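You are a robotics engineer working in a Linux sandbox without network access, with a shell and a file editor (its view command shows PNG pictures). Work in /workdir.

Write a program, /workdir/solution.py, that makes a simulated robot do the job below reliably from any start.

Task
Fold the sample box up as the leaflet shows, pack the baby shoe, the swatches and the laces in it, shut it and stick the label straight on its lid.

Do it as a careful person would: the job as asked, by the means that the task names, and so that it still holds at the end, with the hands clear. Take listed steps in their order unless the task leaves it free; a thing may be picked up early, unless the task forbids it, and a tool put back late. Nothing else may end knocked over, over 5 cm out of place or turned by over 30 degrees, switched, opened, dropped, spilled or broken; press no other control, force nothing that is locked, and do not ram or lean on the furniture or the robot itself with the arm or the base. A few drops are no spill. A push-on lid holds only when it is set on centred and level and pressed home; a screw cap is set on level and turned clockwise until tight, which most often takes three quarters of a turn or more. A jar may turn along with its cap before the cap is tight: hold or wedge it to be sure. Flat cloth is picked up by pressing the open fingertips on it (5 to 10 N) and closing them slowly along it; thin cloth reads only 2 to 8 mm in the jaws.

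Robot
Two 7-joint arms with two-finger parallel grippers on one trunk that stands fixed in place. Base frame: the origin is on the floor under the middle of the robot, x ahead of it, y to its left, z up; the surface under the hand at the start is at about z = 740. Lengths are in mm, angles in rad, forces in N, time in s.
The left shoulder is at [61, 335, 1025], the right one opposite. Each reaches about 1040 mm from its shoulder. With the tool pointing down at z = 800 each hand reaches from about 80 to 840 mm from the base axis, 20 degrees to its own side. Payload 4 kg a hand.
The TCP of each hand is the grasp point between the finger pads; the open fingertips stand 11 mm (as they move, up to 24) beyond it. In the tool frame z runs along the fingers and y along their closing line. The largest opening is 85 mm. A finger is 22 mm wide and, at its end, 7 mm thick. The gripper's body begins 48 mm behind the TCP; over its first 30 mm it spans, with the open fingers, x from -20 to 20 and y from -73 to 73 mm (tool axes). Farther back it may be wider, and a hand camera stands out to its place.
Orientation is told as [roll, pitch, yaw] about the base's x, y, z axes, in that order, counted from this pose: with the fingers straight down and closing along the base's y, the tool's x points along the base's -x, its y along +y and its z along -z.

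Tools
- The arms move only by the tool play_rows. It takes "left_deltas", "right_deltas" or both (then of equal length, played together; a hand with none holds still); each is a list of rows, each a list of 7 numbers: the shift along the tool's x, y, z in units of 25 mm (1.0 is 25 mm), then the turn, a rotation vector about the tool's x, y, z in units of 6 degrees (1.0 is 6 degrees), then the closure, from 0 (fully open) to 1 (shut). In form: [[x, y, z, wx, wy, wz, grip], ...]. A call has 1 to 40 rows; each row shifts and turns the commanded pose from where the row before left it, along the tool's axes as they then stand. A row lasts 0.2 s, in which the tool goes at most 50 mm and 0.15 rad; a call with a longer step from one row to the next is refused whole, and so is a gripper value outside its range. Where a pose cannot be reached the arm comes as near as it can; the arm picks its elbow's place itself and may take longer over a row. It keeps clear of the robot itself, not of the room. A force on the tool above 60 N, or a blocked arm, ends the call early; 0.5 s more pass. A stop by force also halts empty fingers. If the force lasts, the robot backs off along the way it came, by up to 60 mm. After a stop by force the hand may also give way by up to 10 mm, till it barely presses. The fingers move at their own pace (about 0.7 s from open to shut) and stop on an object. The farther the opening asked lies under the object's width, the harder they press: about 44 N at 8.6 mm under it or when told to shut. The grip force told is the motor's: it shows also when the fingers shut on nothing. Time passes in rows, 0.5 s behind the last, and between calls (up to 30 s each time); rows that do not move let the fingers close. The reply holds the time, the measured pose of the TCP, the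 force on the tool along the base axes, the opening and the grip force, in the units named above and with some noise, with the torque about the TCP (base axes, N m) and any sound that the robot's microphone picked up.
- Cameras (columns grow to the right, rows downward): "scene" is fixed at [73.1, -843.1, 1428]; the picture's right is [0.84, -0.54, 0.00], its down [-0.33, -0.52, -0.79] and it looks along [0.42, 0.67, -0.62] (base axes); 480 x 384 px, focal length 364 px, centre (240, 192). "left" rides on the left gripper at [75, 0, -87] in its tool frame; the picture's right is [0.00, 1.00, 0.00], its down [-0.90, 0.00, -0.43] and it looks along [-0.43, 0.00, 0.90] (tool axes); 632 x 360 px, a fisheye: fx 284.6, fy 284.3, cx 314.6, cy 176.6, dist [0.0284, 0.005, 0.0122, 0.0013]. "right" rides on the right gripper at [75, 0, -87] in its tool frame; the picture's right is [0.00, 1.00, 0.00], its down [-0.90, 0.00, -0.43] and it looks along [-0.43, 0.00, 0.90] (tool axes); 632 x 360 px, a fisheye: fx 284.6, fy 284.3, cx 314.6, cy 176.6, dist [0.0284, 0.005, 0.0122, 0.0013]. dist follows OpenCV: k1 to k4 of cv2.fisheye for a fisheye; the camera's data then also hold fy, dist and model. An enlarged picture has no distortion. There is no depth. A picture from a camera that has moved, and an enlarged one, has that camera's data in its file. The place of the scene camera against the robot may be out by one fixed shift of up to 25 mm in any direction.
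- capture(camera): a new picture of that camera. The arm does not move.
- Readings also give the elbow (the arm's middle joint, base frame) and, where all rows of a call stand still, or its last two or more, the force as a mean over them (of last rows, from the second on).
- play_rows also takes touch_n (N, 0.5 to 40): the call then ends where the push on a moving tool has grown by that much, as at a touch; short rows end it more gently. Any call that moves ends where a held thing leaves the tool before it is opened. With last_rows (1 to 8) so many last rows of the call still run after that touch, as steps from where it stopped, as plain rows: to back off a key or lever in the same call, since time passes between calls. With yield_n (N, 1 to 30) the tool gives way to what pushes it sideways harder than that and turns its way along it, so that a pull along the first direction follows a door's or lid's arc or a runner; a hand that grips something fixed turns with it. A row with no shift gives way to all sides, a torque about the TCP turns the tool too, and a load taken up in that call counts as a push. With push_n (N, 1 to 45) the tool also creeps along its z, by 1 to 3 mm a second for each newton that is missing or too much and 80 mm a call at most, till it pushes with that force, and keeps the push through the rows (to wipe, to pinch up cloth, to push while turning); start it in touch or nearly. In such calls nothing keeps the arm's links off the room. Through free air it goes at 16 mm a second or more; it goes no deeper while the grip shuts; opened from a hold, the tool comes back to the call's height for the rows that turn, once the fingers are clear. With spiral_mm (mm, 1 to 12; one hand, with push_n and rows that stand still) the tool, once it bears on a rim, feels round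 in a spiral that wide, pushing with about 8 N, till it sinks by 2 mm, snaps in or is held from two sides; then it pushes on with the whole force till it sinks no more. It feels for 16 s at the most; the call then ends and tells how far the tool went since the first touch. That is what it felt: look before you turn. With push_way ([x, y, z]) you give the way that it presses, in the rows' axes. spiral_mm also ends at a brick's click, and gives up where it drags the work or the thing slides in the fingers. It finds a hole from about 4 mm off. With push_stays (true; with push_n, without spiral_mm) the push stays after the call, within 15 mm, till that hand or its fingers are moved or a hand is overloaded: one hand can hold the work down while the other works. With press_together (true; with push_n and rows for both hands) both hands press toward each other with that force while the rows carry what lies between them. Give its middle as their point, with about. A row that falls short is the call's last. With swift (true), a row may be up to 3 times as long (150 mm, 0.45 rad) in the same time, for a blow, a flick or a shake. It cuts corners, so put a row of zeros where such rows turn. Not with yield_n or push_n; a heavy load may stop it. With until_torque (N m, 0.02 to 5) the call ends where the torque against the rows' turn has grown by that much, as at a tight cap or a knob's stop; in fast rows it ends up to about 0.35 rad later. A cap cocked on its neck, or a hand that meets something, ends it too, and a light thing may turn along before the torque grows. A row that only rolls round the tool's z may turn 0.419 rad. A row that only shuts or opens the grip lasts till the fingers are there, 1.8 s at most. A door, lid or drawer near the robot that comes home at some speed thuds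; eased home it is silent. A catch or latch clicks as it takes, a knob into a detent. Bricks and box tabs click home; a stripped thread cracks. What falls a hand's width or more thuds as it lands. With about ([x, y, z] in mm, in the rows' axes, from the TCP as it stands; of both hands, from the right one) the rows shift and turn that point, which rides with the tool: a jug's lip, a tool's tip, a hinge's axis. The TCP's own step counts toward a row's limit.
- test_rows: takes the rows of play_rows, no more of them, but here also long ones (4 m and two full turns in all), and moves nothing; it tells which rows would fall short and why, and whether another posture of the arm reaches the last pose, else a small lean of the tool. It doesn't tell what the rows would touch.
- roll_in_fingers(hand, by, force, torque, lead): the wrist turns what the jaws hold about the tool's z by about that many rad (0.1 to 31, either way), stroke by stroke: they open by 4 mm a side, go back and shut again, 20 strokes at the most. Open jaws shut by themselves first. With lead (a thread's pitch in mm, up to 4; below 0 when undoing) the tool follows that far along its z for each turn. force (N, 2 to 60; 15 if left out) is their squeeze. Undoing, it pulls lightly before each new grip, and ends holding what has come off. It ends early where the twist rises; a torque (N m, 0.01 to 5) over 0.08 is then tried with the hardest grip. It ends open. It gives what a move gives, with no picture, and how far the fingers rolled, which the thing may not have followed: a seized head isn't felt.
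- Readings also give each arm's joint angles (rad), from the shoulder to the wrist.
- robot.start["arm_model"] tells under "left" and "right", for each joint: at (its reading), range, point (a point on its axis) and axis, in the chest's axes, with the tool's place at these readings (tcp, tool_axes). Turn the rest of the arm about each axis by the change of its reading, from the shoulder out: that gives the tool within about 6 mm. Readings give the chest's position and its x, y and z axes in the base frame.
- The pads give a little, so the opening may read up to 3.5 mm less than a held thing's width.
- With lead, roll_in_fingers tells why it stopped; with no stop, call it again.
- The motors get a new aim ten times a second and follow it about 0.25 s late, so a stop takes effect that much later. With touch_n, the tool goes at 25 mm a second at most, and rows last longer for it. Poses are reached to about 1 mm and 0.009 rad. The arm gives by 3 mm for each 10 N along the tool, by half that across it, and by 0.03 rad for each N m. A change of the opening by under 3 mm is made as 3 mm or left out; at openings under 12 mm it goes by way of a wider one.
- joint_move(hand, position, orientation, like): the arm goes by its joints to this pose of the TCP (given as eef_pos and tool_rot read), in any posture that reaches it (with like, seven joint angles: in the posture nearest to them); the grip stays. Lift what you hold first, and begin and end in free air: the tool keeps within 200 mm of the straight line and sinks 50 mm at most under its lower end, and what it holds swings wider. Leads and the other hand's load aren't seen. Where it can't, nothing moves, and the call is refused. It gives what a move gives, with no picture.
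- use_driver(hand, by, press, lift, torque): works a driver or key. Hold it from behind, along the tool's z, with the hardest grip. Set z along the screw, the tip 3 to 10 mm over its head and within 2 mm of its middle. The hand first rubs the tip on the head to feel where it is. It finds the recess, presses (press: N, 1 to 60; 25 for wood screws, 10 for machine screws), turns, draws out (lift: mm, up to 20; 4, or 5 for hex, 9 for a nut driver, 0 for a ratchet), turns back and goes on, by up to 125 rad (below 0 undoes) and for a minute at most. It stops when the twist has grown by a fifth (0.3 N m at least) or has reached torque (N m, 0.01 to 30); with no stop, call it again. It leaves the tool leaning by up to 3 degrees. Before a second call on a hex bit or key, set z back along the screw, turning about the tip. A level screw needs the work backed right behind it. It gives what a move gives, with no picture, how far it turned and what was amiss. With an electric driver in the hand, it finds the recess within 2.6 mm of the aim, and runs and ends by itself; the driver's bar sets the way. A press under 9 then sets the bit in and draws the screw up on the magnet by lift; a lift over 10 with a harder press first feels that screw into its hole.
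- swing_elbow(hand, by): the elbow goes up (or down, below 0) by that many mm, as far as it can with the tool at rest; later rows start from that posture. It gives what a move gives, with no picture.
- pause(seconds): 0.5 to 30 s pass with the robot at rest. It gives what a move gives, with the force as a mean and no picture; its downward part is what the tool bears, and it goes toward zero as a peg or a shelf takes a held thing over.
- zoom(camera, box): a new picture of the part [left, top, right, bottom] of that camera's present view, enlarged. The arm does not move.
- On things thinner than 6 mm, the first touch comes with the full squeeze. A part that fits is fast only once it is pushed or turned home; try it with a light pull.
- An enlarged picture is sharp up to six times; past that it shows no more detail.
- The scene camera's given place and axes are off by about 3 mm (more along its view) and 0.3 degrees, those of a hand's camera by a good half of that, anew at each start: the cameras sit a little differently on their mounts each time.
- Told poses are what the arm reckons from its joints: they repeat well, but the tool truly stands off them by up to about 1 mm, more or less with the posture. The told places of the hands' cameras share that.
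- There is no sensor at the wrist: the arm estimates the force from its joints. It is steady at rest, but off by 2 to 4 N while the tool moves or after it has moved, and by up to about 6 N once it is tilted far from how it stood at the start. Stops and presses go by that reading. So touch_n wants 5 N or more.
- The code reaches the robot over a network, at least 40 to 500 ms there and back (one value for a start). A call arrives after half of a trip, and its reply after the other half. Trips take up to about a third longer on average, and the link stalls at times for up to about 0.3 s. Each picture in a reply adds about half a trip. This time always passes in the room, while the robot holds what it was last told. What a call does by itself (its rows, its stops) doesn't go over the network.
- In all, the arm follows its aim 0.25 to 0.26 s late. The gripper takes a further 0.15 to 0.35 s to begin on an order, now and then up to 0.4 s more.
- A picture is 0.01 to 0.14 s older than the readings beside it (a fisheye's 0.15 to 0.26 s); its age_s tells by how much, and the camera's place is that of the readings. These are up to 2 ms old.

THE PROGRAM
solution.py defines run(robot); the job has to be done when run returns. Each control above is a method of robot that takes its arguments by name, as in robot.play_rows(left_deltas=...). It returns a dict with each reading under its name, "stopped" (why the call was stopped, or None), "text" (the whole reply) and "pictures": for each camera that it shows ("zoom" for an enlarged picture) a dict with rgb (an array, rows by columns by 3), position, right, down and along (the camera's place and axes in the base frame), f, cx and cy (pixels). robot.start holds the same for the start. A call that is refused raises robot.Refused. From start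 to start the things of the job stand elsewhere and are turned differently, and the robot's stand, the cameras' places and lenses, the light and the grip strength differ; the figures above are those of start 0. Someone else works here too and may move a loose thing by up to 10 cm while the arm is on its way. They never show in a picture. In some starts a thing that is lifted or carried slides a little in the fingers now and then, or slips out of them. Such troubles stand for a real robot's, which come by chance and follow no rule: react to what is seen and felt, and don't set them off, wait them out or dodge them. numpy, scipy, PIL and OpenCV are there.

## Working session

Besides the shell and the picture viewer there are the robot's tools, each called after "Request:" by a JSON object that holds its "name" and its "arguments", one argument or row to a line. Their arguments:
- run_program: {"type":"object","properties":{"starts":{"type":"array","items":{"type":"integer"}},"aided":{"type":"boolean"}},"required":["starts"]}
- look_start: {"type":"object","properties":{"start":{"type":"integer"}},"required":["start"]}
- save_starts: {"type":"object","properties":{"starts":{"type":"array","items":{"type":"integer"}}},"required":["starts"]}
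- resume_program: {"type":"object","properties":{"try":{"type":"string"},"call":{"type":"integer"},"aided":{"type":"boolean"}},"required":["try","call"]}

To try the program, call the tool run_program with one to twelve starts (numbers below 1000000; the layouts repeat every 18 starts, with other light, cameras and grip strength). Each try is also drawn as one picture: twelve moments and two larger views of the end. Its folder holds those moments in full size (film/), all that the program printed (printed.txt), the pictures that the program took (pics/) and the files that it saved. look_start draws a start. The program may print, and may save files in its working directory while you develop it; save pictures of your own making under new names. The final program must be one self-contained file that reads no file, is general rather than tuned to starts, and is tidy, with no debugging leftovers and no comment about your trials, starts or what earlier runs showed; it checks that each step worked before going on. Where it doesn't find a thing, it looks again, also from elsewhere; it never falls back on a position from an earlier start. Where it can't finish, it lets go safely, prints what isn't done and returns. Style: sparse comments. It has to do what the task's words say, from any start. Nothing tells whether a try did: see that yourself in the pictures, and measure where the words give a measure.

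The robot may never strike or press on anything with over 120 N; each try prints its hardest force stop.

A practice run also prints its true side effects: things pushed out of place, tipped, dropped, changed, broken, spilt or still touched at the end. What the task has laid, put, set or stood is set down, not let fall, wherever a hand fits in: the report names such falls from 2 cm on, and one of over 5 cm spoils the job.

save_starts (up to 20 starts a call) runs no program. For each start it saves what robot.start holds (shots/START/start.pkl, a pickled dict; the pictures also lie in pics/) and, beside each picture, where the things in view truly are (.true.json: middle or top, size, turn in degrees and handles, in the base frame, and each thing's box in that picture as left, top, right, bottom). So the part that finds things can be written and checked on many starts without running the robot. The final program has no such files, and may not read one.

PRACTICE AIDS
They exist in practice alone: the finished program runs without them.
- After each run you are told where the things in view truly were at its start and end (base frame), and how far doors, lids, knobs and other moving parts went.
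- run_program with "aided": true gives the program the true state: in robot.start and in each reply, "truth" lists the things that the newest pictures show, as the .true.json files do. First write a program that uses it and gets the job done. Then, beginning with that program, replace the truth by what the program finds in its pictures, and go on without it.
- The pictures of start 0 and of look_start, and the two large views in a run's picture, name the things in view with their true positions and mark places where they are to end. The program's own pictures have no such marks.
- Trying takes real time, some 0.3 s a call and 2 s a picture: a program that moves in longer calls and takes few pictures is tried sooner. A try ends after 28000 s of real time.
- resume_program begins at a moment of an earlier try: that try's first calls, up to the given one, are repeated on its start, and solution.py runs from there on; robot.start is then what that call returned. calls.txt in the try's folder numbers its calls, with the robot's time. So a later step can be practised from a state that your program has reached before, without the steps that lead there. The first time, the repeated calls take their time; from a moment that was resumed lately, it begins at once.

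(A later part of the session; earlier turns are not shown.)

View /workdir/tmp/a.png

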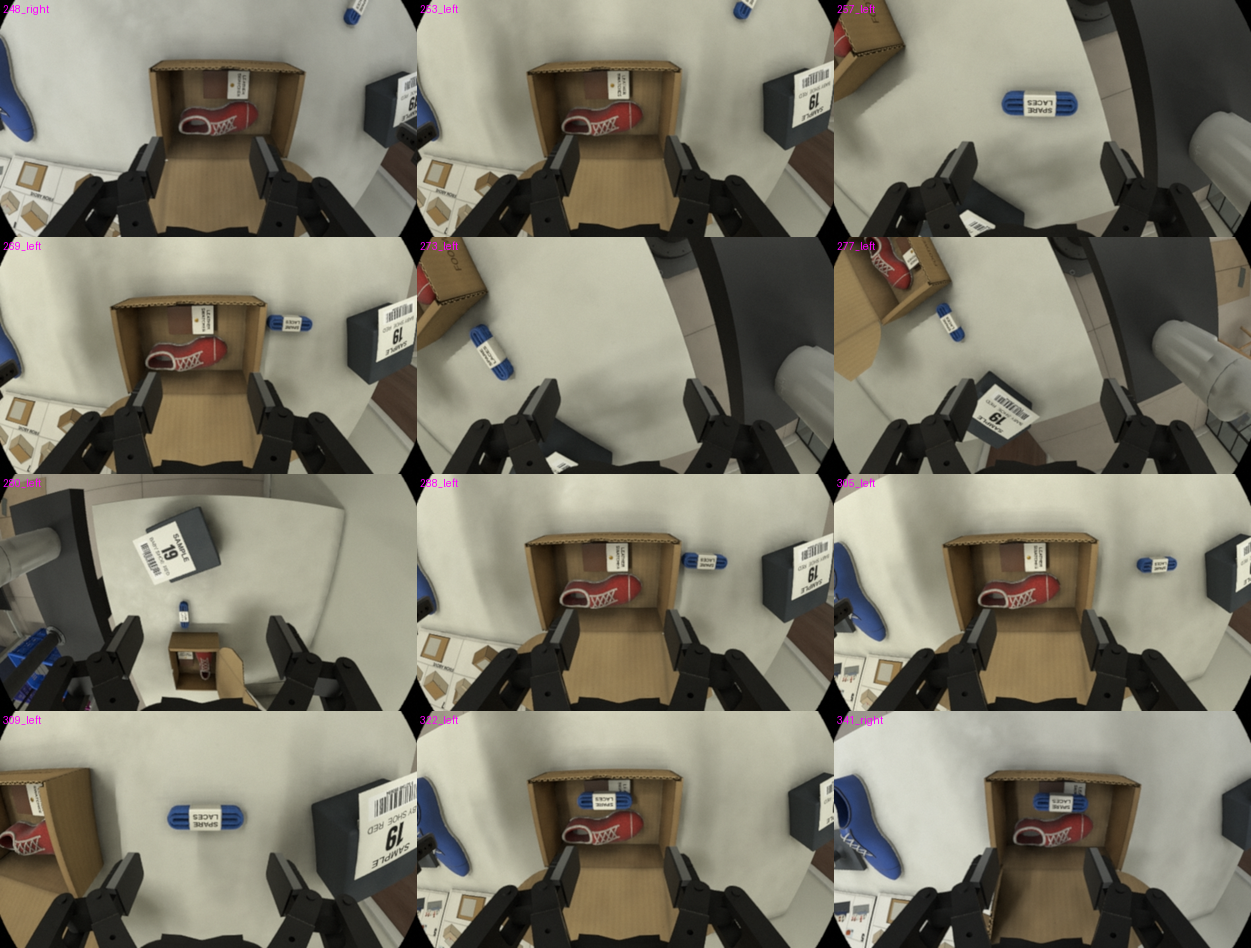

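Request:
{"name": "run_program", "arguments": {
  "starts": [576,577,578,579,580,581,1008,1009,1010,1011,1012,1013]
}}

```text
start 576: the program ran to its end; ended at 565 s after 284 calls; force stops 0; side effects: none; picture: runs/098_start576/film.png
truly, at the start (base frame, mm): sample box middle [514.0, -91.0, 741.0], turned -85.0 degrees; baby shoe middle [385.0, -427.0, 762.0], turned -132.0 degrees; sample box inside top [518.0, -90.0, 743.0], turned -85.0 degrees; swatches middle [559.0, -394.0, 748.0], turned 166.0 degrees; laces middle [342.0, 80.0, 749.0], turned 142.0 degrees; label middle [548.0, 233.0, 815.0], turned -120.0 degrees; label feeder middle [580.0, 214.0, 777.0], turned -120.0 degrees; sample box left inner wall middle [495.0, 110.0, 741.0], turned to 0.0 degrees (shut 90.0, open 0.0); sample box left wall top middle [498.0, 74.0, 741.0], turned to 0.0 degrees (shut 90.0, open 0.0); sample box left outer wall middle [502.0, 36.0, 741.0], turned to 0.0 degrees (shut 90.0, open 0.0); sample box left back ear middle [599.0, 37.0, 741.0], turned to 0.0 degrees (shut 90.0, open 0.0); sample box left front ear middle [406.0, 18.0, 741.0], turned to -0.0 degrees (shut 90.0, open 0.0); sample box left lid wing middle [698.0, 35.0, 741.0], turned to 0.0 degrees (shut 90.0, open 0.0); sample box back wall middle [612.0, -81.0, 741.0], turned to -0.0 degrees (shut 90.0, open 0.0); sample box right inner wall middle [533.0, -291.0, 741.0], turned to 0.0 degrees (shut 90.0, open 0.0); sample box right front ear middle [429.0, -218.0, 741.0], turned to -0.0 degrees (shut 90.0, open 0.0)
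truly, at the end (base frame, mm): label middle [473.0, -150.0, 809.0], turned -89.0 degrees; sample box right wall top middle [470.0, -217.0, 810.0], turned to 82.3 degrees (shut 90.0, open 0.0); sample box right outer wall middle [470.0, -221.0, 776.0], turned to 89.6 degrees (shut 90.0, open 0.0); sample box right lid wing middle [470.0, -204.0, 782.0], turned to 101.8 degrees (shut 90.0, open 0.0); label feeder middle [580.0, 214.0, 777.0], turned -120.0 degrees; sample box lid middle [469.0, -127.0, 807.0], turned to 91.0 degrees (shut 90.0, open 0.0); sample box back wall middle [532.0, -126.0, 776.0], turned to 91.1 degrees (shut 90.0, open 0.0); football boot middle [483.0, -558.0, 775.0], turned 90.0 degrees; sample box front wall middle [405.0, -128.0, 775.0], turned to 89.3 degrees (shut 90.0, open 0.0); leaflet middle [759.0, -466.0, 873.0], turned -90.0 degrees; sample box left wall top middle [468.0, -37.0, 810.0], turned to 81.1 degrees (shut 90.0, open 0.0); sample box left lid wing middle [469.0, -51.0, 782.0], turned to 103.1 degrees (shut 90.0, open 0.0); sample box left inner wall middle [468.0, -41.0, 777.0], turned to 98.2 degrees (shut 90.0, open 0.0); sample box left outer wall middle [468.0, -34.0, 776.0], turned to 89.7 degrees (shut 90.0, open 0.0)
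truly, parts that move: sample box left inner wall turns from 90 (shut) to 0 (open) degrees: 0 at the start, 0 to 136.5 on the way, 98.2 at the end; sample box left wall top turns from 90 (shut) to 0 (open) degrees: 0 at the start, 0 to 89.4 on the way, 81.1 at the end; sample box left outer wall turns from 90 (shut) to 0 (open) degrees: 0 at the start, -0.1 to 90.5 on the way, 89.7 at the end; sample box left back ear turns from 90 (shut) to 0 (open) degrees: 0 at the start, 0 to 172 on the way, 89.6 at the end; sample box left front ear turns from 90 (shut) to 0 (open) degrees: -0 at the start, -0 to 170.5 on the way, 89.6 at the end; sample box left lid wing turns from 90 (shut) to 0 (open) degrees: 0 at the start, -1.5 to 172 on the way, 103.1 at the end; sample box back wall turns from 90 (shut) to 0 (open) degrees: -0 at the start, -0.8 to 130.7 on the way, 91.1 at the end; sample box right inner wall turns from 90 (shut) to 0 (open) degrees: 0 at the start, 0 to 134.2 on the way, 97 at the end

start 577: the program ran to its end; ended at 564 s after 283 calls; force stops 0; side effects: none; picture: runs/098_start577/film.png
truly, at the start (base frame, mm): sample box middle [467.0, 71.0, 741.0], turned -92.0 degrees; baby shoe middle [435.0, -240.0, 762.0], turned 10.0 degrees; sample box inside top [471.0, 70.0, 743.0], turned -92.0 degrees; swatches middle [554.0, -246.0, 748.0], turned -8.0 degrees; laces middle [346.0, 261.0, 749.0], turned 169.0 degrees; label middle [607.0, 314.0, 815.0], turned -95.0 degrees; label feeder middle [644.0, 311.0, 777.0], turned -95.0 degrees; sample box left inner wall middle [474.0, 272.0, 741.0], turned to 0.0 degrees (shut 90.0, open 0.0); sample box right inner wall middle [459.0, -131.0, 741.0], turned to 0.0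 degrees (shut 90.0, open 0.0); sample box left wall top middle [473.0, 235.0, 741.0], turned to 0.0 degrees (shut 90.0, open 0.0); sample box right wall top middle [461.0, -94.0, 741.0], turned to 0.0 degrees (shut 90.0, open 0.0); sample box left back ear middle [568.0, 186.0, 741.0], turned to 0.0 degrees (shut 90.0, open 0.0); sample box left outer wall middle [472.0, 198.0, 741.0], turned to 0.0 degrees (shut 90.0, open 0.0); sample box right outer wall middle [462.0, -57.0, 741.0], turned to 0.0 degrees (shut 90.0, open 0.0); sample box right back ear middle [559.0, -52.0, 741.0], turned to 0.0 degrees (shut 90.0, open 0.0); football boot middle [483.0, -408.0, 775.0], turned 90.0 degrees
truly, at the end (base frame, mm): label middle [508.0, 7.0, 809.0], turned -89.0 degrees; football boot middle [483.0, -408.0, 775.0], turned 90.0 degrees; label feeder middle [644.0, 311.0, 777.0], turned -95.0 degrees; sample box left wall top middle [502.0, 121.0, 810.0], turned to 82.5 degrees (shut 90.0, open 0.0); sample box left outer wall middle [502.0, 124.0, 776.0], turned to 89.6 degrees (shut 90.0, open 0.0); sample box left inner wall middle [502.0, 117.0, 777.0], turned to 96.9 degrees (shut 90.0, open 0.0); sample box left lid wing middle [502.0, 107.0, 782.0], turned to 103.1 degrees (shut 90.0, open 0.0); leaflet middle [780.0, -317.0, 873.0], turned -89.0 degrees; sample box right wall top middle [505.0, -59.0, 810.0], turned to 83.9 degrees (shut 90.0, open 0.0); sample box right outer wall middle [505.0, -63.0, 776.0], turned to 89.6 degrees (shut 90.0, open 0.0); sample box right inner wall middle [504.0, -55.0, 777.0], turned to 95.4 degrees (shut 90.0, open 0.0); sample box lid middle [503.0, 31.0, 807.0], turned to 91.1 degrees (shut 90.0, open 0.0); shoe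 jack middle [525.0, -649.0, 793.0], turned 180.0 degrees; sample box back wall middle [566.0, 32.0, 776.0], turned to 91.0 degrees (shut 90.0, open 0.0); sample box front wall middle [439.0, 30.0, 775.0], turned to 89.3 degrees (shut 90.0, open 0.0)
truly, parts that move: sample box left inner wall turns from 90 (shut) to 0 (open) degrees: 0 at the start, 0 to 135.8 on the way, 96.9 at the end; sample box right inner wall turns from 90 (shut) to 0 (open) degrees: 0 at the start, 0 to 135.2 on the way, 95.4 at the end; sample box left wall top turns from 90 (shut) to 0 (open) degrees: 0 at the start, 0 to 88 on the way, 82.5 at the end; sample box right wall top turns from 90 (shut) to 0 (open) degrees: 0 at the start, 0 to 88.1 on the way, 83.9 at the end; sample box left back ear turns from 90 (shut) to 0 (open) degrees: 0 at the start, 0 to 172 on the way, 89.6 at the end; sample box left outer wall turns from 90 (shut) to 0 (open) degrees: 0 at the start, -0.1 to 90.5 on the way, 89.6 at the end; sample box right outer wall turns from 90 (shut) to 0 (open) degrees: 0 at the start, -1.9 to 90.5 on the way, 89.6 at the end; sample box right back ear turns from 90 (shut) to 0 (open) degrees: 0 at the start, 0 to 172 on the way, 89.6 at the end

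start 578: the program ran to its end; ended at 621 s after 282 calls; force stops 0; side effects: none; picture: runs/098_start578/film.png
truly, at the start (base frame, mm): sample box middle [400.0, 37.0, 741.0], turned -74.0 degrees; baby shoe middle [383.0, -278.0, 762.0], turned -141.0 degrees; sample box inside top [404.0, 38.0, 743.0], turned -74.0 degrees; swatches middle [564.0, -266.0, 748.0], turned -74.0 degrees; laces middle [315.0, 320.0, 749.0], turned -136.0 degrees; label middle [536.0, 310.0, 815.0], turned -62.0 degrees; label feeder middle [569.0, 327.0, 777.0], turned -62.0 degrees; sample box left lid wing middle [558.0, 194.0, 741.0], turned to 0.0 degrees (shut 90.0, open 0.0); sample box left back ear middle [460.0, 178.0, 741.0], turned to 0.0 degrees (shut 90.0, open 0.0); sample box right inner wall middle [455.0, -157.0, 741.0], turned to 0.0 degrees (shut 90.0, open 0.0); sample box right wall top middle [445.0, -122.0, 741.0], turned to 0.0 degrees (shut 90.0, open 0.0); sample box left inner wall middle [344.0, 231.0, 741.0], turned to 0.0 degrees (shut 90.0, open 0.0); sample box left wall top middle [355.0, 195.0, 741.0], turned to 0.0 degrees (shut 90.0, open 0.0); sample box right outer wall middle [435.0, -86.0, 741.0], turned to 0.0 degrees (shut 90.0, open 0.0); sample box left outer wall middle [365.0, 159.0, 741.0], turned to 0.0 degrees (shut 90.0, open 0.0); sample box lid middle [587.0, 90.0, 741.0], turned to -0.0 degrees (shut 90.0, open 0.0)
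truly, at the end (base frame, mm): label middle [469.0, -16.0, 809.0], turned -90.0 degrees; label feeder middle [569.0, 327.0, 777.0], turned -62.0 degrees; football boot middle [433.0, -458.0, 775.0], turned 90.0 degrees; leaflet middle [739.0, -375.0, 873.0], turned -90.0 degrees; sample box left wall top middle [462.0, 96.0, 810.0], turned to 80.6 degrees (shut 90.0, open 0.0); sample box right wall top middle [465.0, -84.0, 810.0], turned to 79.8 degrees (shut 90.0, open 0.0); sample box left outer wall middle [462.0, 99.0, 776.0], turned to 89.7 degrees (shut 90.0, open 0.0); sample box left inner wall middle [462.0, 92.0, 777.0], turned to 98.7 degrees (shut 90.0, open 0.0); sample box right outer wall middle [466.0, -88.0, 776.0], turned to 89.7 degrees (shut 90.0, open 0.0); sample box right inner wall middle [465.0, -80.0, 777.0], turned to 99.5 degrees (shut 90.0, open 0.0); sample box lid middle [464.0, 6.0, 807.0], turned to 91.1 degrees (shut 90.0, open 0.0); sample box back wall middle [527.0, 7.0, 776.0], turned to 91.0 degrees (shut 90.0, open 0.0); shoe jack middle [475.0, -699.0, 793.0], turned -180.0 degrees; sample box front wall middle [400.0, 5.0, 775.0], turned to 89.4 degrees (shut 90.0, open 0.0)
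truly, parts that move: sample box left lid wing turns from 90 (shut) to 0 (open) degrees: 0 at the start, -1.4 to 172 on the way, 103.2 at the end; sample box left back ear turns from 90 (shut) to 0 (open) degrees: 0 at the start, -1.4 to 172 on the way, 89.6 at the end; sample box right inner wall turns from 90 (shut) to 0 (open) degrees: 0 at the start, 0 to 130.8 on the way, 99.5 at the end; sample box right wall top turns from 90 (shut) to 0 (open) degrees: 0 at the start, 0 to 84.2 on the way, 79.8 at the end; sample box left inner wall turns from 90 (shut) to 0 (open) degrees: 0 at the start, 0 to 136 on the way, 98.7 at the end; sample box left wall top turns from 90 (shut) to 0 (open) degrees: 0 at the start, 0 to 89.3 on the way, 80.6 at the end; sample box right outer wall turns from 90 (shut) to 0 (open) degrees: 0 at the start, -1.8 to 90.5 on the way, 89.7 at the end; sample box left outer wall turns from 90 (shut) to 0 (open) degrees: 0 at the start, 0 to 90.4 on the way, 89.7 at the end

start 579: the program ran to its end; ended at 662 s after 281 calls; force stops 0; side effects: none; picture: runs/098_start579/film.png
truly, at the start (base frame, mm): sample box middle [384.0, -5.0, 741.0], turned -87.0 degrees; baby shoe middle [251.0, -309.0, 762.0], turned 159.0 degrees; sample box inside top [388.0, -5.0, 743.0], turned -87.0 degrees; swatches middle [540.0, -271.0, 748.0], turned 115.0 degrees; laces middle [423.0, 363.0, 749.0], turned 156.0 degrees; label middle [555.0, 222.0, 815.0], turned -67.0 degrees; label feeder middle [589.0, 236.0, 777.0], turned -67.0 degrees; sample box right wall top middle [394.0, -170.0, 741.0], turned to 0.0 degrees (shut 90.0, open 0.0); sample box right outer wall middle [392.0, -132.0, 741.0], turned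 to 0.0 degrees (shut 90.0, open 0.0); sample box right inner wall middle [397.0, -206.0, 741.0], turned to 0.0 degrees (shut 90.0, open 0.0); sample box left inner wall middle [372.0, 196.0, 741.0], turned to 0.0 degrees (shut 90.0, open 0.0); sample box right back ear middle [488.0, -118.0, 741.0], turned to 0.0 degrees (shut 90.0, open 0.0); sample box left back ear middle [474.0, 119.0, 741.0], turned to 0.0 degrees (shut 90.0, open 0.0); sample box left wall top middle [374.0, 160.0, 741.0], turned to 0.0 degrees (shut 90.0, open 0.0); sample box left outer wall middle [377.0, 122.0, 741.0], turned to 0.0 degrees (shut 90.0, open 0.0); sample box left lid wing middle [573.0, 114.0, 741.0], turned to 0.0 degrees (shut 90.0, open 0.0)
truly, at the end (base frame, mm): label middle [388.0, -41.0, 809.0], turned -107.0 degrees; label feeder middle [589.0, 236.0, 777.0], turned -67.0 degrees; football boot middle [433.0, -458.0, 775.0], turned 90.0 degrees; leaflet middle [748.0, -372.0, 873.0], turned -89.0 degrees; sample box right wall top middle [365.0, -105.0, 810.0], turned to 79.4 degrees (shut 90.0, open 0.0); sample box left wall top middle [419.0, 67.0, 810.0], turned to 80.4 degrees (shut 90.0, open 0.0); sample box right outer wall middle [364.0, -108.0, 776.0], turned to 89.7 degrees (shut 90.0, open 0.0); sample box right inner wall middle [366.0, -101.0, 777.0], turned to 99.9 degrees (shut 90.0, open 0.0); sample box right lid wing middle [369.0, -92.0, 782.0], turned to 102.3 degrees (shut 90.0, open 0.0); sample box left outer wall middle [420.0, 70.0, 776.0], turned to 89.7 degrees (shut 90.0, open 0.0); sample box left inner wall middle [418.0, 63.0, 777.0], turned to 98.9 degrees (shut 90.0, open 0.0); sample box back wall middle [452.0, -38.0, 776.0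], turned to 91.0 degrees (shut 90.0, open 0.0); sample box lid middle [392.0, -19.0, 807.0], turned to 91.1 degrees (shut 90.0, open 0.0); shoe jack middle [475.0, -699.0, 793.0], turned 180.0 degrees; sample box front wall middle [331.0, 1.0, 775.0], turned to 89.4 degrees (shut 90.0, open 0.0)
truly, parts that move: sample box right wall top turns from 90 (shut) to 0 (open) degrees: 0 at the start, -0.1 to 85.2 on the way, 79.4 at the end; sample box right outer wall turns from 90 (shut) to 0 (open) degrees: 0 at the start, -2 to 90.5 on the way, 89.7 at the end; sample box right inner wall turns from 90 (shut) to 0 (open) degrees: 0 at the start, 0 to 134.6 on the way, 99.9 at the end; sample box left inner wall turns from 90 (shut) to 0 (open) degrees: 0 at the start, 0 to 136.2 on the way, 98.9 at the end; sample box right back ear turns from 90 (shut) to 0 (open) degrees: 0 at the start, 0 to 172 on the way, 89.6 at the end; sample box left back ear turns from 90 (shut) to 0 (open) degrees: 0 at the start, 0 to 172 on the way, 89.6 at the end; sample box left wall top turns from 90 (shut) to 0 (open) degrees: 0 at the start, 0 to 88.7 on the way, 80.4 at the end; sample box left outer wall turns from 90 (shut) to 0 (open) degrees: 0 at the start, 0 to 90.5 on the way, 89.7 at the end

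start 580: the program ran to its end; ended at 593 s after 281 calls; force stops 0; side effects: none; picture: runs/098_start580/film.png
truly, at the start (base frame, mm): sample box middle [404.0, -1.0, 741.0], turned -58.0 degrees; baby shoe middle [358.0, -312.0, 762.0], turned -43.0 degrees; sample box inside top [407.0, 1.0, 743.0], turned -58.0 degrees; swatches middle [500.0, -304.0, 748.0], turned -75.0 degrees; laces middle [352.0, 358.0, 749.0], turned 72.0 degrees; label middle [502.0, 319.0, 815.0], turned -71.0 degrees; sample box right inner wall middle [510.0, -172.0, 741.0], turned to 0.0 degrees (shut 90.0, open 0.0); sample box right wall top middle [491.0, -141.0, 741.0], turned to 0.0 degrees (shut 90.0, open 0.0); sample box right outer wall middle [471.0, -109.0, 741.0], turned to 0.0 degrees (shut 90.0, open 0.0); sample box left lid wing middle [513.0, 193.0, 741.0], turned to 0.0 degrees (shut 90.0, open 0.0); sample box right back ear middle [549.0, -51.0, 741.0], turned to 0.0 degrees (shut 90.0, open 0.0); label feeder middle [537.0, 331.0, 777.0], turned -71.0 degrees; sample box left back ear middle [424.0, 151.0, 741.0], turned to 0.0 degrees (shut 90.0, open 0.0); sample box right front ear middle [384.0, -153.0, 741.0], turned to -0.0 degrees (shut 90.0, open 0.0); sample box lid middle [569.0, 102.0, 741.0], turned to -0.0 degrees (shut 90.0, open 0.0); sample box back wall middle [488.0, 51.0, 741.0], turned to -0.0 degrees (shut 90.0, open 0.0)
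truly, at the end (base frame, mm): label middle [476.0, -35.0, 809.0], turned -89.0 degrees; label feeder middle [537.0, 331.0, 777.0], turned -71.0 degrees; football boot middle [433.0, -458.0, 775.0], turned 90.0 degrees; leaflet middle [734.0, -361.0, 873.0], turned -92.0 degrees; sample box right wall top middle [471.0, -106.0, 810.0], turned to 83.6 degrees (shut 90.0, open 0.0); sample box right outer wall middle [471.0, -109.0, 776.0], turned to 89.6 degrees (shut 90.0, open 0.0); sample box right inner wall middle [471.0, -102.0, 777.0], turned to 95.8 degrees (shut 90.0, open 0.0); sample box right lid wing middle [471.0, -93.0, 782.0], turned to 101.9 degrees (shut 90.0, open 0.0); sample box left wall top middle [470.0, 74.0, 810.0], turned to 82.2 degrees (shut 90.0, open 0.0); sample box left outer wall middle [470.0, 78.0, 776.0], turned to 89.6 degrees (shut 90.0, open 0.0); sample box left inner wall middle [470.0, 70.0, 777.0], turned to 97.1 degrees (shut 90.0, open 0.0); sample box left lid wing middle [470.0, 60.0, 782.0], turned to 103.1 degrees (shut 90.0, open 0.0); sample box lid middle [471.0, -16.0, 807.0], turned to 91.1 degrees (shut 90.0, open 0.0); sample box back wall middle [534.0, -16.0, 776.0], turned to 91.0 degrees (shut 90.0, open 0.0); sample box front wall middle [406.0, -16.0, 775.0], turned to 89.4 degrees (shut 90.0, open 0.0)
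truly, parts that move: sample box right inner wall turns from 90 (shut) to 0 (open) degrees: 0 at the start, 0 to 130.3 on the way, 95.8 at the end; sample box right wall top turns from 90 (shut) to 0 (open) degrees: 0 at the start, 0 to 88 on the way, 83.6 at the end; sample box right outer wall turns from 90 (shut) to 0 (open) degrees: 0 at the start, -1.9 to 90.4 on the way, 89.6 at the end; sample box left lid wing turns from 90 (shut) to 0 (open) degrees: 0 at the start, -1.4 to 172 on the way, 103.1 at the end; sample box right back ear turns from 90 (shut) to 0 (open) degrees: 0 at the start, -0.6 to 172 on the way, 89.6 at the end; sample box left back ear turns from 90 (shut) to 0 (open) degrees: 0 at the start, -0.6 to 171.6 on the way, 89.6 at the end; sample box right front ear turns from 90 (shut) to 0 (open) degrees: -0 at the start, -9.2 to 168.7 on the way, 89.6 at the end; sample box lid turns from 90 (shut) to 0 (open) degrees: -0 at the start, -48.4 to 91.2 on the way, 91.1 at the end

start 581: the program ran to its end; ended at 638 s after 286 calls; force stops 0; side effects: none; picture: runs/098_start581/film.png
truly, at the start (base frame, mm): sample box middle [510.0, 13.0, 741.0], turned -109.0 degrees; baby shoe middle [479.0, -330.0, 762.0], turned 98.0 degrees; sample box inside top [514.0, 12.0, 743.0], turned -109.0 degrees; swatches middle [622.0, -310.0, 748.0], turned -54.0 degrees; laces middle [457.0, 311.0, 749.0], turned 53.0 degrees; label middle [546.0, 346.0, 815.0], turned -74.0 degrees; sample box right inner wall middle [444.0, -177.0, 741.0], turned to 0.0 degrees (shut 90.0, open 0.0); sample box left front ear middle [458.0, 157.0, 741.0], turned to -0.0 degrees (shut 90.0, open 0.0); sample box right wall top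 middle [456.0, -143.0, 741.0], turned to 0.0 degrees (shut 90.0, open 0.0); sample box right outer wall middle [468.0, -107.0, 741.0], turned to 0.0 degrees (shut 90.0, open 0.0); sample box right front ear middle [380.0, -67.0, 741.0], turned to -0.0 degrees (shut 90.0, open 0.0); sample box front wall middle [418.0, 45.0, 741.0], turned to 0.0 degrees (shut 90.0, open 0.0); sample box left outer wall middle [552.0, 133.0, 741.0], turned to 0.0 degrees (shut 90.0, open 0.0); sample box left wall top middle [565.0, 169.0, 741.0], turned to 0.0 degrees (shut 90.0, open 0.0); sample box right back ear middle [562.0, -131.0, 741.0], turned to 0.0 degrees (shut 90.0, open 0.0); sample box left inner wall middle [577.0, 203.0, 741.0], turned to 0.0 degrees (shut 90.0, open 0.0)
truly, at the end (base frame, mm): label middle [514.0, -28.0, 809.0], turned -88.0 degrees; label feeder middle [581.0, 356.0, 777.0], turned -74.0 degrees; football boot middle [583.0, -458.0, 775.0], turned 90.0 degrees; sample box right wall top middle [510.0, -98.0, 810.0], turned to 83.3 degrees (shut 90.0, open 0.0); sample box left wall top middle [504.0, 83.0, 810.0], turned to 81.7 degrees (shut 90.0, open 0.0); sample box right outer wall middle [510.0, -101.0, 776.0], turned to 89.6 degrees (shut 90.0, open 0.0); sample box right inner wall middle [509.0, -94.0, 777.0], turned to 96.1 degrees (shut 90.0, open 0.0); sample box right lid wing middle [510.0, -84.0, 782.0], turned to 102.2 degrees (shut 90.0, open 0.0); sample box left outer wall middle [504.0, 86.0, 776.0], turned to 89.7 degrees (shut 90.0, open 0.0); sample box left inner wall middle [504.0, 79.0, 777.0], turned to 97.7 degrees (shut 90.0, open 0.0); sample box left lid wing middle [505.0, 69.0, 782.0], turned to 103.2 degrees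 (shut 90.0, open 0.0); sample box lid middle [507.0, -7.0, 807.0], turned to 91.1 degrees (shut 90.0, open 0.0); sample box front wall middle [442.0, -9.0, 775.0], turned to 89.3 degrees (shut 90.0, open 0.0); sample box back wall middle [570.0, -6.0, 776.0], turned to 91.0 degrees (shut 90.0, open 0.0); leaflet middle [889.0, -375.0, 873.0], turned -90.0 degrees; shoe jack middle [625.0, -699.0, 793.0], turned -180.0 degrees
truly, parts that move: sample box right inner wall turns from 90 (shut) to 0 (open) degrees: 0 at the start, 0 to 132.3 on the way, 96.1 at the end; sample box left front ear turns from 90 (shut) to 0 (open) degrees: -0 at the start, -0 to 172 on the way, 89.6 at the end; sample box right wall top turns from 90 (shut) to 0 (open) degrees: 0 at the start, -0.7 to 87 on the way, 83.3 at the end; sample box right outer wall turns from 90 (shut) to 0 (open) degrees: 0 at the start, -1.9 to 90.5 on the way, 89.6 at the end; sample box right front ear turns from 90 (shut) to 0 (open) degrees: -0 at the start, -10 to 167.8 on the way, 89.6 at the end; sample box front wall turns from 90 (shut) to 0 (open) degrees: 0 at the start, 0 to 141.1 on the way, 89.3 at the end; sample box left outer wall turns from 90 (shut) to 0 (open) degrees: 0 at the start, -0.1 to 90.5 on the way, 89.7 at the end; sample box left wall top turns from 90 (shut) to 0 (open) degrees: 0 at the start, 0 to 88.6 on the way, 81.7 at the end

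start 1008: the program ran to its end; ended at 642 s after 302 calls; force stops 0; side effects: none; picture: runs/098_start1008/film.png
truly, at the start (base frame, mm): sample box middle [514.0, -91.0, 741.0], turned -85.0 degrees; baby shoe middle [385.0, -427.0, 762.0], turned -132.0 degrees; sample box inside top [518.0, -90.0, 743.0], turned -85.0 degrees; swatches middle [559.0, -394.0, 748.0], turned 166.0 degrees; laces middle [342.0, 80.0, 749.0], turned 142.0 degrees; label middle [548.0, 233.0, 815.0], turned -120.0 degrees; football boot middle [483.0, -558.0, 775.0], turned 90.0 degrees; sample box right inner wall middle [533.0, -291.0, 741.0], turned to 0.0 degrees (shut 90.0, open 0.0); sample box left front ear middle [406.0, 18.0, 741.0], turned to -0.0 degrees (shut 90.0, open 0.0); leaflet middle [759.0, -466.0, 873.0], turned -90.0 degrees; sample box right wall top middle [530.0, -255.0, 741.0], turned to 0.0 degrees (shut 90.0, open 0.0); sample box left outer wall middle [502.0, 36.0, 741.0], turned to 0.0 degrees (shut 90.0, open 0.0); sample box left wall top middle [498.0, 74.0, 741.0], turned to 0.0 degrees (shut 90.0, open 0.0); sample box right outer wall middle [526.0, -217.0, 741.0], turned to 0.0 degrees (shut 90.0, open 0.0); sample box front wall middle [417.0, -100.0, 741.0], turned to 0.0 degrees (shut 90.0, open 0.0); sample box left inner wall middle [495.0, 110.0, 741.0], turned to 0.0 degrees (shut 90.0, open 0.0)
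truly, at the end (base frame, mm): label middle [403.0, -158.0, 809.0], turned -101.0 degrees; sample box right wall top middle [386.0, -225.0, 810.0], turned to 84.8 degrees (shut 90.0, open 0.0); label feeder middle [580.0, 214.0, 777.0], turned -120.0 degrees; sample box right outer wall middle [385.0, -229.0, 776.0], turned to 89.6 degrees (shut 90.0, open 0.0); sample box right lid wing middle [389.0, -212.0, 782.0], turned to 101.6 degrees (shut 90.0, open 0.0); sample box back wall middle [466.0, -149.0, 776.0], turned to 91.0 degrees (shut 90.0, open 0.0); sample box lid middle [404.0, -137.0, 807.0], turned to 91.1 degrees (shut 90.0, open 0.0); football boot middle [483.0, -558.0, 775.0], turned 90.0 degrees; leaflet middle [759.0, -466.0, 873.0], turned -90.0 degrees; sample box front wall middle [340.0, -124.0, 775.0], turned to 89.4 degrees (shut 90.0, open 0.0); sample box left wall top middle [421.0, -48.0, 810.0], turned to 81.1 degrees (shut 90.0, open 0.0); sample box left lid wing middle [419.0, -62.0, 782.0], turned to 103.2 degrees (shut 90.0, open 0.0); sample box left inner wall middle [420.0, -52.0, 777.0], turned to 98.2 degrees (shut 90.0, open 0.0); sample box left outer wall middle [422.0, -45.0, 776.0], turned to 89.7 degrees (shut 90.0, open 0.0); light switch rocker middle [883.0, 450.0, 1193.0], turned to 7.0 degrees (shut -7.0, open 7.0)
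truly, parts that move: sample box right inner wall turns from 90 (shut) to 0 (open) degrees: 0 at the start, 0 to 132 on the way, 94.6 at the end; sample box left front ear turns from 90 (shut) to 0 (open) degrees: -0 at the start, -0 to 171 on the way, 89.6 at the end; sample box right wall top turns from 90 (shut) to 0 (open) degrees: 0 at the start, -0.3 to 89.9 on the way, 84.8 at the end; sample box left outer wall turns from 90 (shut) to 0 (open) degrees: 0 at the start, 0 to 90.5 on the way, 89.7 at the end; sample box left wall top turns from 90 (shut) to 0 (open) degrees: 0 at the start, 0 to 89.2 on the way, 81.1 at the end; sample box right outer wall turns from 90 (shut) to 0 (open) degrees: 0 at the start, -2 to 90.5 on the way, 89.6 at the end; sample box front wall turns from 90 (shut) to 0 (open) degrees: 0 at the start, 0 to 142.3 on the way, 89.4 at the end; sample box left inner wall turns from 90 (shut) to 0 (open) degrees: 0 at the start, 0 to 135.6 on the way, 98.2 at the end

start 1009: the program ran to its end; ended at 606 s after 293 calls; force stops 0; side effects: none; picture: runs/098_start1009/film.png
truly, at the start (base frame, mm): sample box middle [467.0, 71.0, 741.0], turned -92.0 degrees; baby shoe middle [435.0, -240.0, 762.0], turned 10.0 degrees; sample box inside top [471.0, 70.0, 743.0], turned -92.0 degrees; swatches middle [554.0, -246.0, 748.0], turned -8.0 degrees; laces middle [346.0, 261.0, 749.0], turned 169.0 degrees; label middle [607.0, 314.0, 815.0], turned -95.0 degrees; sample box left wall top middle [473.0, 235.0, 741.0], turned to 0.0 degrees (shut 90.0, open 0.0); sample box left outer wall middle [472.0, 198.0, 741.0], turned to 0.0 degrees (shut 90.0, open 0.0); sample box left inner wall middle [474.0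, 272.0, 741.0], turned to 0.0 degrees (shut 90.0, open 0.0); sample box left back ear middle [568.0, 186.0, 741.0], turned to 0.0 degrees (shut 90.0, open 0.0); label feeder middle [644.0, 311.0, 777.0], turned -95.0 degrees; sample box left front ear middle [375.0, 193.0, 741.0], turned to -0.0 degrees (shut 90.0, open 0.0); sample box right inner wall middle [459.0, -131.0, 741.0], turned to 0.0 degrees (shut 90.0, open 0.0); sample box right wall top middle [461.0, -94.0, 741.0], turned to 0.0 degrees (shut 90.0, open 0.0); sample box right outer wall middle [462.0, -57.0, 741.0], turned to 0.0 degrees (shut 90.0, open 0.0); sample box back wall middle [565.0, 67.0, 741.0], turned to -0.0 degrees (shut 90.0, open 0.0)
truly, at the end (base frame, mm): label middle [500.0, 17.0, 809.0], turned -87.0 degrees; football boot middle [483.0, -408.0, 775.0], turned 90.0 degrees; label feeder middle [644.0, 311.0, 777.0], turned -95.0 degrees; sample box left wall top middle [491.0, 126.0, 810.0], turned to 86.1 degrees (shut 90.0, open 0.0); sample box left outer wall middle [491.0, 130.0, 776.0], turned to 89.6 degrees (shut 90.0, open 0.0); sample box left inner wall middle [492.0, 122.0, 776.0], turned to 93.3 degrees (shut 90.0, open 0.0); sample box left lid wing middle [492.0, 112.0, 782.0], turned to 103.2 degrees (shut 90.0, open 0.0); leaflet middle [780.0, -317.0, 873.0], turned -89.0 degrees; sample box right wall top middle [497.0, -54.0, 810.0], turned to 84.1 degrees (shut 90.0, open 0.0); sample box right outer wall middle [497.0, -57.0, 776.0], turned to 89.6 degrees (shut 90.0, open 0.0); sample box right inner wall middle [497.0, -50.0, 777.0], turned to 95.2 degrees (shut 90.0, open 0.0); sample box lid middle [494.0, 36.0, 807.0], turned to 91.1 degrees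 (shut 90.0, open 0.0); shoe jack middle [525.0, -649.0, 793.0], turned 180.0 degrees; sample box back wall middle [557.0, 38.0, 776.0], turned to 91.0 degrees (shut 90.0, open 0.0); sample box front wall middle [430.0, 34.0, 775.0], turned to 89.3 degrees (shut 90.0, open 0.0)
truly, parts that move: sample box left wall top turns from 90 (shut) to 0 (open) degrees: 0 at the start, 0 to 88.3 on the way, 86.1 at the end; sample box left outer wall turns from 90 (shut) to 0 (open) degrees: 0 at the start, -0.1 to 90.5 on the way, 89.6 at the end; sample box left inner wall turns from 90 (shut) to 0 (open) degrees: 0 at the start, 0 to 134.2 on the way, 93.3 at the end; sample box left back ear turns from 90 (shut) to 0 (open) degrees: 0 at the start, 0 to 172 on the way, 89.6 at the end; sample box left front ear turns from 90 (shut) to 0 (open) degrees: -0 at the start, -1.2 to 171.1 on the way, 89.6 at the end; sample box right inner wall turns from 90 (shut) to 0 (open) degrees: 0 at the start, 0 to 132.5 on the way, 95.2 at the end; sample box right wall top turns from 90 (shut) to 0 (open) degrees: 0 at the start, -0.4 to 90.3 on the way, 84.1 at the end; sample box right outer wall turns from 90 (shut) to 0 (open) degrees: 0 at the start, -1.9 to 90.5 on the way, 89.6 at the end

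start 1010: the program ran to its end; ended at 562 s after 278 calls; force stops 0; side effects: none; picture: runs/098_start1010/film.png
truly, at the start (base frame, mm): sample box middle [400.0, 37.0, 741.0], turned -74.0 degrees; baby shoe middle [383.0, -278.0, 762.0], turned -141.0 degrees; sample box inside top [404.0, 38.0, 743.0], turned -74.0 degrees; swatches middle [564.0, -266.0, 748.0], turned -74.0 degrees; laces middle [315.0, 320.0, 749.0], turned -136.0 degrees; label middle [536.0, 310.0, 815.0], turned -62.0 degrees; sample box right back ear middle [525.0, -51.0, 741.0], turned to 0.0 degrees (shut 90.0, open 0.0); sample box right inner wall middle [455.0, -157.0, 741.0], turned to 0.0 degrees (shut 90.0, open 0.0); sample box right wall top middle [445.0, -122.0, 741.0], turned to 0.0 degrees (shut 90.0, open 0.0); sample box right outer wall middle [435.0, -86.0, 741.0], turned to 0.0 degrees (shut 90.0, open 0.0); label feeder middle [569.0, 327.0, 777.0], turned -62.0 degrees; sample box right lid wing middle [617.0, -13.0, 741.0], turned to 0.0 degrees (shut 90.0, open 0.0); sample box left back ear middle [460.0, 178.0, 741.0], turned to 0.0 degrees (shut 90.0, open 0.0); sample box right front ear middle [339.0, -104.0, 741.0], turned to -0.0 degrees (shut 90.0, open 0.0); sample box left lid wing middle [558.0, 194.0, 741.0], turned to 0.0 degrees (shut 90.0, open 0.0); sample box back wall middle [494.0, 64.0, 741.0], turned to -0.0 degrees (shut 90.0, open 0.0)
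truly, at the end (base frame, mm): label middle [479.0, -5.0, 809.0], turned -88.0 degrees; label feeder middle [569.0, 327.0, 777.0], turned -63.0 degrees; football boot middle [433.0, -458.0, 775.0], turned 90.0 degrees; leaflet middle [739.0, -375.0, 873.0], turned -90.0 degrees; sample box left wall top middle [470.0, 104.0, 810.0], turned to 85.9 degrees (shut 90.0, open 0.0); sample box right wall top middle [477.0, -76.0, 810.0], turned to 83.4 degrees (shut 90.0, open 0.0); sample box left outer wall middle [470.0, 107.0, 776.0], turned to 89.6 degrees (shut 90.0, open 0.0); sample box left inner wall middle [470.0, 100.0, 776.0], turned to 93.5 degrees (shut 90.0, open 0.0); sample box left lid wing middle [471.0, 90.0, 782.0], turned to 103.2 degrees (shut 90.0, open 0.0); sample box right outer wall middle [477.0, -80.0, 776.0], turned to 89.6 degrees (shut 90.0, open 0.0); sample box right inner wall middle [477.0, -73.0, 777.0], turned to 96.0 degrees (shut 90.0, open 0.0); sample box lid middle [474.0, 14.0, 807.0], turned to 91.1 degrees (shut 90.0, open 0.0); sample box back wall middle [537.0, 16.0, 776.0], turned to 91.0 degrees (shut 90.0, open 0.0); shoe jack middle [475.0, -699.0, 793.0], turned -180.0 degrees; sample box front wall middle [409.0, 11.0, 775.0], turned to 89.3 degrees (shut 90.0, open 0.0)
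truly, parts that move: sample box right back ear turns from 90 (shut) to 0 (open) degrees: 0 at the start, 0 to 172 on the way, 89.6 at the end; sample box right inner wall turns from 90 (shut) to 0 (open) degrees: 0 at the start, 0 to 130.7 on the way, 96 at the end; sample box right wall top turns from 90 (shut) to 0 (open) degrees: 0 at the start, -0.6 to 88.4 on the way, 83.4 at the end; sample box right outer wall turns from 90 (shut) to 0 (open) degrees: 0 at the start, -1.6 to 90.4 on the way, 89.6 at the end; sample box right lid wing turns from 90 (shut) to 0 (open) degrees: 0 at the start, -2.1 to 172 on the way, 101.4 at the end; sample box left back ear turns from 90 (shut) to 0 (open) degrees: 0 at the start, 0 to 172 on the way, 89.6 at the end; sample box right front ear turns from 90 (shut) to 0 (open) degrees: -0 at the start, -10.2 to 170.4 on the way, 89.6 at the end; sample box left lid wing turns from 90 (shut) to 0 (open) degrees: 0 at the start, -1.4 to 172 on the way, 103.2 at the end

start 1011: the program ran to its end; ended at 572 s after 284 calls; force stops 0; side effects: none; picture: runs/098_start1011/film.png
truly, at the start (base frame, mm): sample box middle [384.0, -5.0, 741.0], turned -87.0 degrees; baby shoe middle [251.0, -309.0, 762.0], turned 159.0 degrees; sample box inside top [388.0, -5.0, 743.0], turned -87.0 degrees; swatches middle [540.0, -271.0, 748.0], turned 115.0 degrees; laces middle [423.0, 363.0, 749.0], turned 156.0 degrees; label middle [555.0, 222.0, 815.0], turned -67.0 degrees; label feeder middle [589.0, 236.0, 777.0], turned -67.0 degrees; sample box right inner wall middle [397.0, -206.0, 741.0], turned to 0.0 degrees (shut 90.0, open 0.0); sample box left inner wall middle [372.0, 196.0, 741.0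], turned to 0.0 degrees (shut 90.0, open 0.0); sample box left back ear middle [474.0, 119.0, 741.0], turned to 0.0 degrees (shut 90.0, open 0.0); sample box right wall top middle [394.0, -170.0, 741.0], turned to 0.0 degrees (shut 90.0, open 0.0); sample box left wall top middle [374.0, 160.0, 741.0], turned to 0.0 degrees (shut 90.0, open 0.0); sample box right back ear middle [488.0, -118.0, 741.0], turned to 0.0 degrees (shut 90.0, open 0.0); sample box right outer wall middle [392.0, -132.0, 741.0], turned to 0.0 degrees (shut 90.0, open 0.0); sample box left lid wing middle [573.0, 114.0, 741.0], turned to 0.0 degrees (shut 90.0, open 0.0); sample box left outer wall middle [377.0, 122.0, 741.0], turned to 0.0 degrees (shut 90.0, open 0.0)
truly, at the end (base frame, mm): label middle [393.0, -38.0, 809.0], turned -107.0 degrees; label feeder middle [589.0, 236.0, 777.0], turned -67.0 degrees; football boot middle [433.0, -458.0, 775.0], turned 90.0 degrees; leaflet middle [748.0, -372.0, 873.0], turned -89.0 degrees; sample box right wall top middle [370.0, -103.0, 810.0], turned to 85.0 degrees (shut 90.0, open 0.0); sample box left wall top middle [423.0, 69.0, 810.0], turned to 84.7 degrees (shut 90.0, open 0.0); sample box right outer wall middle [369.0, -106.0, 776.0], turned to 89.6 degrees (shut 90.0, open 0.0); sample box right inner wall middle [371.0, -100.0, 777.0], turned to 94.4 degrees (shut 90.0, open 0.0); sample box right lid wing middle [374.0, -91.0, 782.0], turned to 101.5 degrees (shut 90.0, open 0.0); sample box left outer wall middle [424.0, 72.0, 776.0], turned to 89.6 degrees (shut 90.0, open 0.0); sample box left inner wall middle [422.0, 66.0, 777.0], turned to 94.7 degrees (shut 90.0, open 0.0); sample box back wall middle [457.0, -36.0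, 776.0], turned to 90.9 degrees (shut 90.0, open 0.0); sample box lid middle [397.0, -17.0, 807.0], turned to 91.2 degrees (shut 90.0, open 0.0); shoe jack middle [475.0, -699.0, 793.0], turned 180.0 degrees; sample box front wall middle [335.0, 2.0, 775.0], turned to 89.3 degrees (shut 90.0, open 0.0)
truly, parts that move: sample box right inner wall turns from 90 (shut) to 0 (open) degrees: 0 at the start, 0 to 134.3 on the way, 94.4 at the end; sample box left inner wall turns from 90 (shut) to 0 (open) degrees: 0 at the start, 0 to 132.9 on the way, 94.7 at the end; sample box left back ear turns from 90 (shut) to 0 (open) degrees: 0 at the start, 0 to 172 on the way, 89.6 at the end; sample box right wall top turns from 90 (shut) to 0 (open) degrees: 0 at the start, -0.2 to 90.4 on the way, 85 at the end; sample box left wall top turns from 90 (shut) to 0 (open) degrees: 0 at the start, 0 to 87.7 on the way, 84.7 at the end; sample box right back ear turns from 90 (shut) to 0 (open) degrees: 0 at the start, 0 to 172 on the way, 89.6 at the end; sample box right outer wall turns from 90 (shut) to 0 (open) degrees: 0 at the start, -1.9 to 90.5 on the way, 89.6 at the end; sample box left lid wing turns from 90 (shut) to 0 (open) degrees: 0 at the start, -1.5 to 172 on the way, 103.2 at the end

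start 1012: the program ran to its end; ended at 658 s after 282 calls; force stops 0; side effects: none; picture: runs/098_start1012/film.png
truly, at the start (base frame, mm): sample box middle [404.0, -1.0, 741.0], turned -58.0 degrees; baby shoe middle [358.0, -312.0, 762.0], turned -43.0 degrees; sample box inside top [407.0, 1.0, 743.0], turned -58.0 degrees; swatches middle [500.0, -305.0, 748.0], turned -75.0 degrees; laces middle [352.0, 358.0, 749.0], turned 72.0 degrees; label middle [502.0, 319.0, 815.0], turned -71.0 degrees; label feeder middle [537.0, 331.0, 777.0], turned -71.0 degrees; sample box left lid wing middle [514.0, 193.0, 741.0], turned to 0.0 degrees (shut 90.0, open 0.0); sample box left back ear middle [424.0, 151.0, 741.0], turned to 0.0 degrees (shut 90.0, open 0.0); sample box lid middle [569.0, 101.0, 741.0], turned to -0.0 degrees (shut 90.0, open 0.0); sample box tuck flap middle [648.0, 150.0, 741.0], turned to -0.0 degrees (shut 90.0, open 0.0); sample box back wall middle [488.0, 51.0, 741.0], turned to -0.0 degrees (shut 90.0, open 0.0); sample box right front ear middle [384.0, -153.0, 741.0], turned to -0.0 degrees (shut 90.0, open 0.0); sample box left outer wall middle [337.0, 107.0, 741.0], turned to 0.0 degrees (shut 90.0, open 0.0); sample box left wall top middle [317.0, 139.0, 741.0], turned to 0.0 degrees (shut 90.0, open 0.0); sample box right outer wall middle [471.0, -109.0, 741.0], turned to 0.0 degrees (shut 90.0, open 0.0)
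truly, at the end (base frame, mm): label middle [481.0, -43.0, 809.0], turned -88.0 degrees; label feeder middle [537.0, 331.0, 777.0], turned -71.0 degrees; football boot middle [433.0, -458.0, 775.0], turned 90.0 degrees; leaflet middle [734.0, -362.0, 873.0], turned -92.0 degrees; sample box right wall top middle [478.0, -111.0, 810.0], turned to 84.3 degrees (shut 90.0, open 0.0); sample box right outer wall middle [478.0, -114.0, 776.0], turned to 89.6 degrees (shut 90.0, open 0.0); sample box right inner wall middle [478.0, -107.0, 777.0], turned to 95.1 degrees (shut 90.0, open 0.0); sample box right lid wing middle [478.0, -97.0, 782.0], turned to 102.1 degrees (shut 90.0, open 0.0); sample box left wall top middle [473.0, 70.0, 810.0], turned to 81.5 degrees (shut 90.0, open 0.0); sample box left outer wall middle [473.0, 73.0, 776.0], turned to 89.7 degrees (shut 90.0, open 0.0); sample box left inner wall middle [473.0, 66.0, 777.0], turned to 97.8 degrees (shut 90.0, open 0.0); sample box left lid wing middle [474.0, 56.0, 782.0], turned to 103.2 degrees (shut 90.0, open 0.0); sample box lid middle [476.0, -20.0, 807.0], turned to 91.1 degrees (shut 90.0, open 0.0); sample box back wall middle [539.0, -19.0, 776.0], turned to 91.0 degrees (shut 90.0, open 0.0); sample box front wall middle [411.0, -22.0, 775.0], turned to 89.4 degrees (shut 90.0, open 0.0); shoe jack middle [475.0, -699.0, 793.0], turned 180.0 degrees
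truly, parts that move: sample box left lid wing turns from 90 (shut) to 0 (open) degrees: 0 at the start, -1.4 to 172 on the way, 103.2 at the end; sample box left back ear turns from 90 (shut) to 0 (open) degrees: 0 at the start, 0 to 172 on the way, 89.6 at the end; sample box lid turns from 90 (shut) to 0 (open) degrees: -0 at the start, -45.7 to 91.2 on the way, 91.1 at the end; sample box tuck flap turns from 90 (shut) to 0 (open) degrees: -0 at the start, -0 to 113.2 on the way, 88.5 at the end; sample box back wall turns from 90 (shut) to 0 (open) degrees: -0 at the start, -0.8 to 129.3 on the way, 91 at the end; sample box right front ear turns from 90 (shut) to 0 (open) degrees: -0 at the start, -10.1 to 165.3 on the way, 89.6 at the end; sample box left outer wall turns from 90 (shut) to 0 (open) degrees: 0 at the start, -0.1 to 90.5 on the way, 89.7 at the end; sample box left wall top turns from 90 (shut) to 0 (open) degrees: 0 at the start, 0 to 88.5 on the way, 81.5 at the end

start 1013: the program ran to its end; ended at 575 s after 286 calls; force stops 0; side effects: none; picture: runs/098_start1013/film.png
truly, at the start (base frame, mm): sample box middle [510.0, 13.0, 741.0], turned -109.0 degrees; baby shoe middle [479.0, -330.0, 762.0], turned 98.0 degrees; sample box inside top [514.0, 12.0, 743.0], turned -109.0 degrees; swatches middle [622.0, -310.0, 748.0], turned -54.0 degrees; laces middle [457.0, 311.0, 749.0], turned 53.0 degrees; label middle [546.0, 346.0, 815.0], turned -74.0 degrees; sample box right inner wall middle [444.0, -177.0, 741.0], turned to 0.0 degrees (shut 90.0, open 0.0); sample box right wall top middle [456.0, -143.0, 741.0], turned to 0.0 degrees (shut 90.0, open 0.0); sample box right back ear middle [562.0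, -131.0, 741.0], turned to 0.0 degrees (shut 90.0, open 0.0); sample box right outer wall middle [468.0, -107.0, 741.0], turned to 0.0 degrees (shut 90.0, open 0.0); sample box right lid wing middle [659.0, -153.0, 741.0], turned to 0.0 degrees (shut 90.0, open 0.0); sample box right front ear middle [380.0, -67.0, 741.0], turned to -0.0 degrees (shut 90.0, open 0.0); sample box left front ear middle [458.0, 157.0, 741.0], turned to -0.0 degrees (shut 90.0, open 0.0); sample box back wall middle [603.0, -19.0, 741.0], turned to -0.0 degrees (shut 90.0, open 0.0); sample box left outer wall middle [552.0, 133.0, 741.0], turned to 0.0 degrees (shut 90.0, open 0.0); sample box front wall middle [418.0, 45.0, 741.0], turned to 0.0 degrees (shut 90.0, open 0.0)
truly, at the end (base frame, mm): label middle [515.0, -29.0, 809.0], turned -89.0 degrees; label feeder middle [581.0, 356.0, 777.0], turned -74.0 degrees; football boot middle [583.0, -458.0, 775.0], turned 90.0 degrees; sample box right wall top middle [511.0, -99.0, 810.0], turned to 80.3 degrees (shut 90.0, open 0.0); sample box left wall top middle [509.0, 82.0, 810.0], turned to 85.5 degrees (shut 90.0, open 0.0); sample box right outer wall middle [512.0, -102.0, 776.0], turned to 89.7 degrees (shut 90.0, open 0.0); sample box right inner wall middle [511.0, -95.0, 777.0], turned to 99.0 degrees (shut 90.0, open 0.0); sample box left outer wall middle [509.0, 85.0, 776.0], turned to 89.6 degrees (shut 90.0, open 0.0); sample box left inner wall middle [509.0, 78.0, 777.0], turned to 93.8 degrees (shut 90.0, open 0.0); sample box left lid wing middle [510.0, 68.0, 782.0], turned to 103.2 degrees (shut 90.0, open 0.0); sample box lid middle [511.0, -9.0, 807.0], turned to 91.1 degrees (shut 90.0, open 0.0); sample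 box front wall middle [446.0, -10.0, 775.0], turned to 89.3 degrees (shut 90.0, open 0.0); sample box back wall middle [574.0, -8.0, 776.0], turned to 91.0 degrees (shut 90.0, open 0.0); leaflet middle [889.0, -375.0, 873.0], turned -90.0 degrees; shoe jack middle [625.0, -699.0, 793.0], turned -180.0 degrees
truly, parts that move: sample box right inner wall turns from 90 (shut) to 0 (open) degrees: 0 at the start, 0 to 133.7 on the way, 99 at the end; sample box right wall top turns from 90 (shut) to 0 (open) degrees: 0 at the start, 0 to 89.2 on the way, 80.3 at the end; sample box right back ear turns from 90 (shut) to 0 (open) degrees: 0 at the start, 0 to 172 on the way, 89.6 at the end; sample box right outer wall turns from 90 (shut) to 0 (open) degrees: 0 at the start, -1.8 to 90.5 on the way, 89.7 at the end; sample box right lid wing turns from 90 (shut) to 0 (open) degrees: 0 at the start, -1.5 to 172 on the way, 101.5 at the end; sample box right front ear turns from 90 (shut) to 0 (open) degrees: -0 at the start, -10.7 to 169.9 on the way, 89.6 at the end; sample box left front ear turns from 90 (shut) to 0 (open) degrees: -0 at the start, -0 to 170.6 on the way, 89.6 at the end; sample box back wall turns from 90 (shut) to 0 (open) degrees: -0 at the start, -0.7 to 132.6 on the way, 91 at the end
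```

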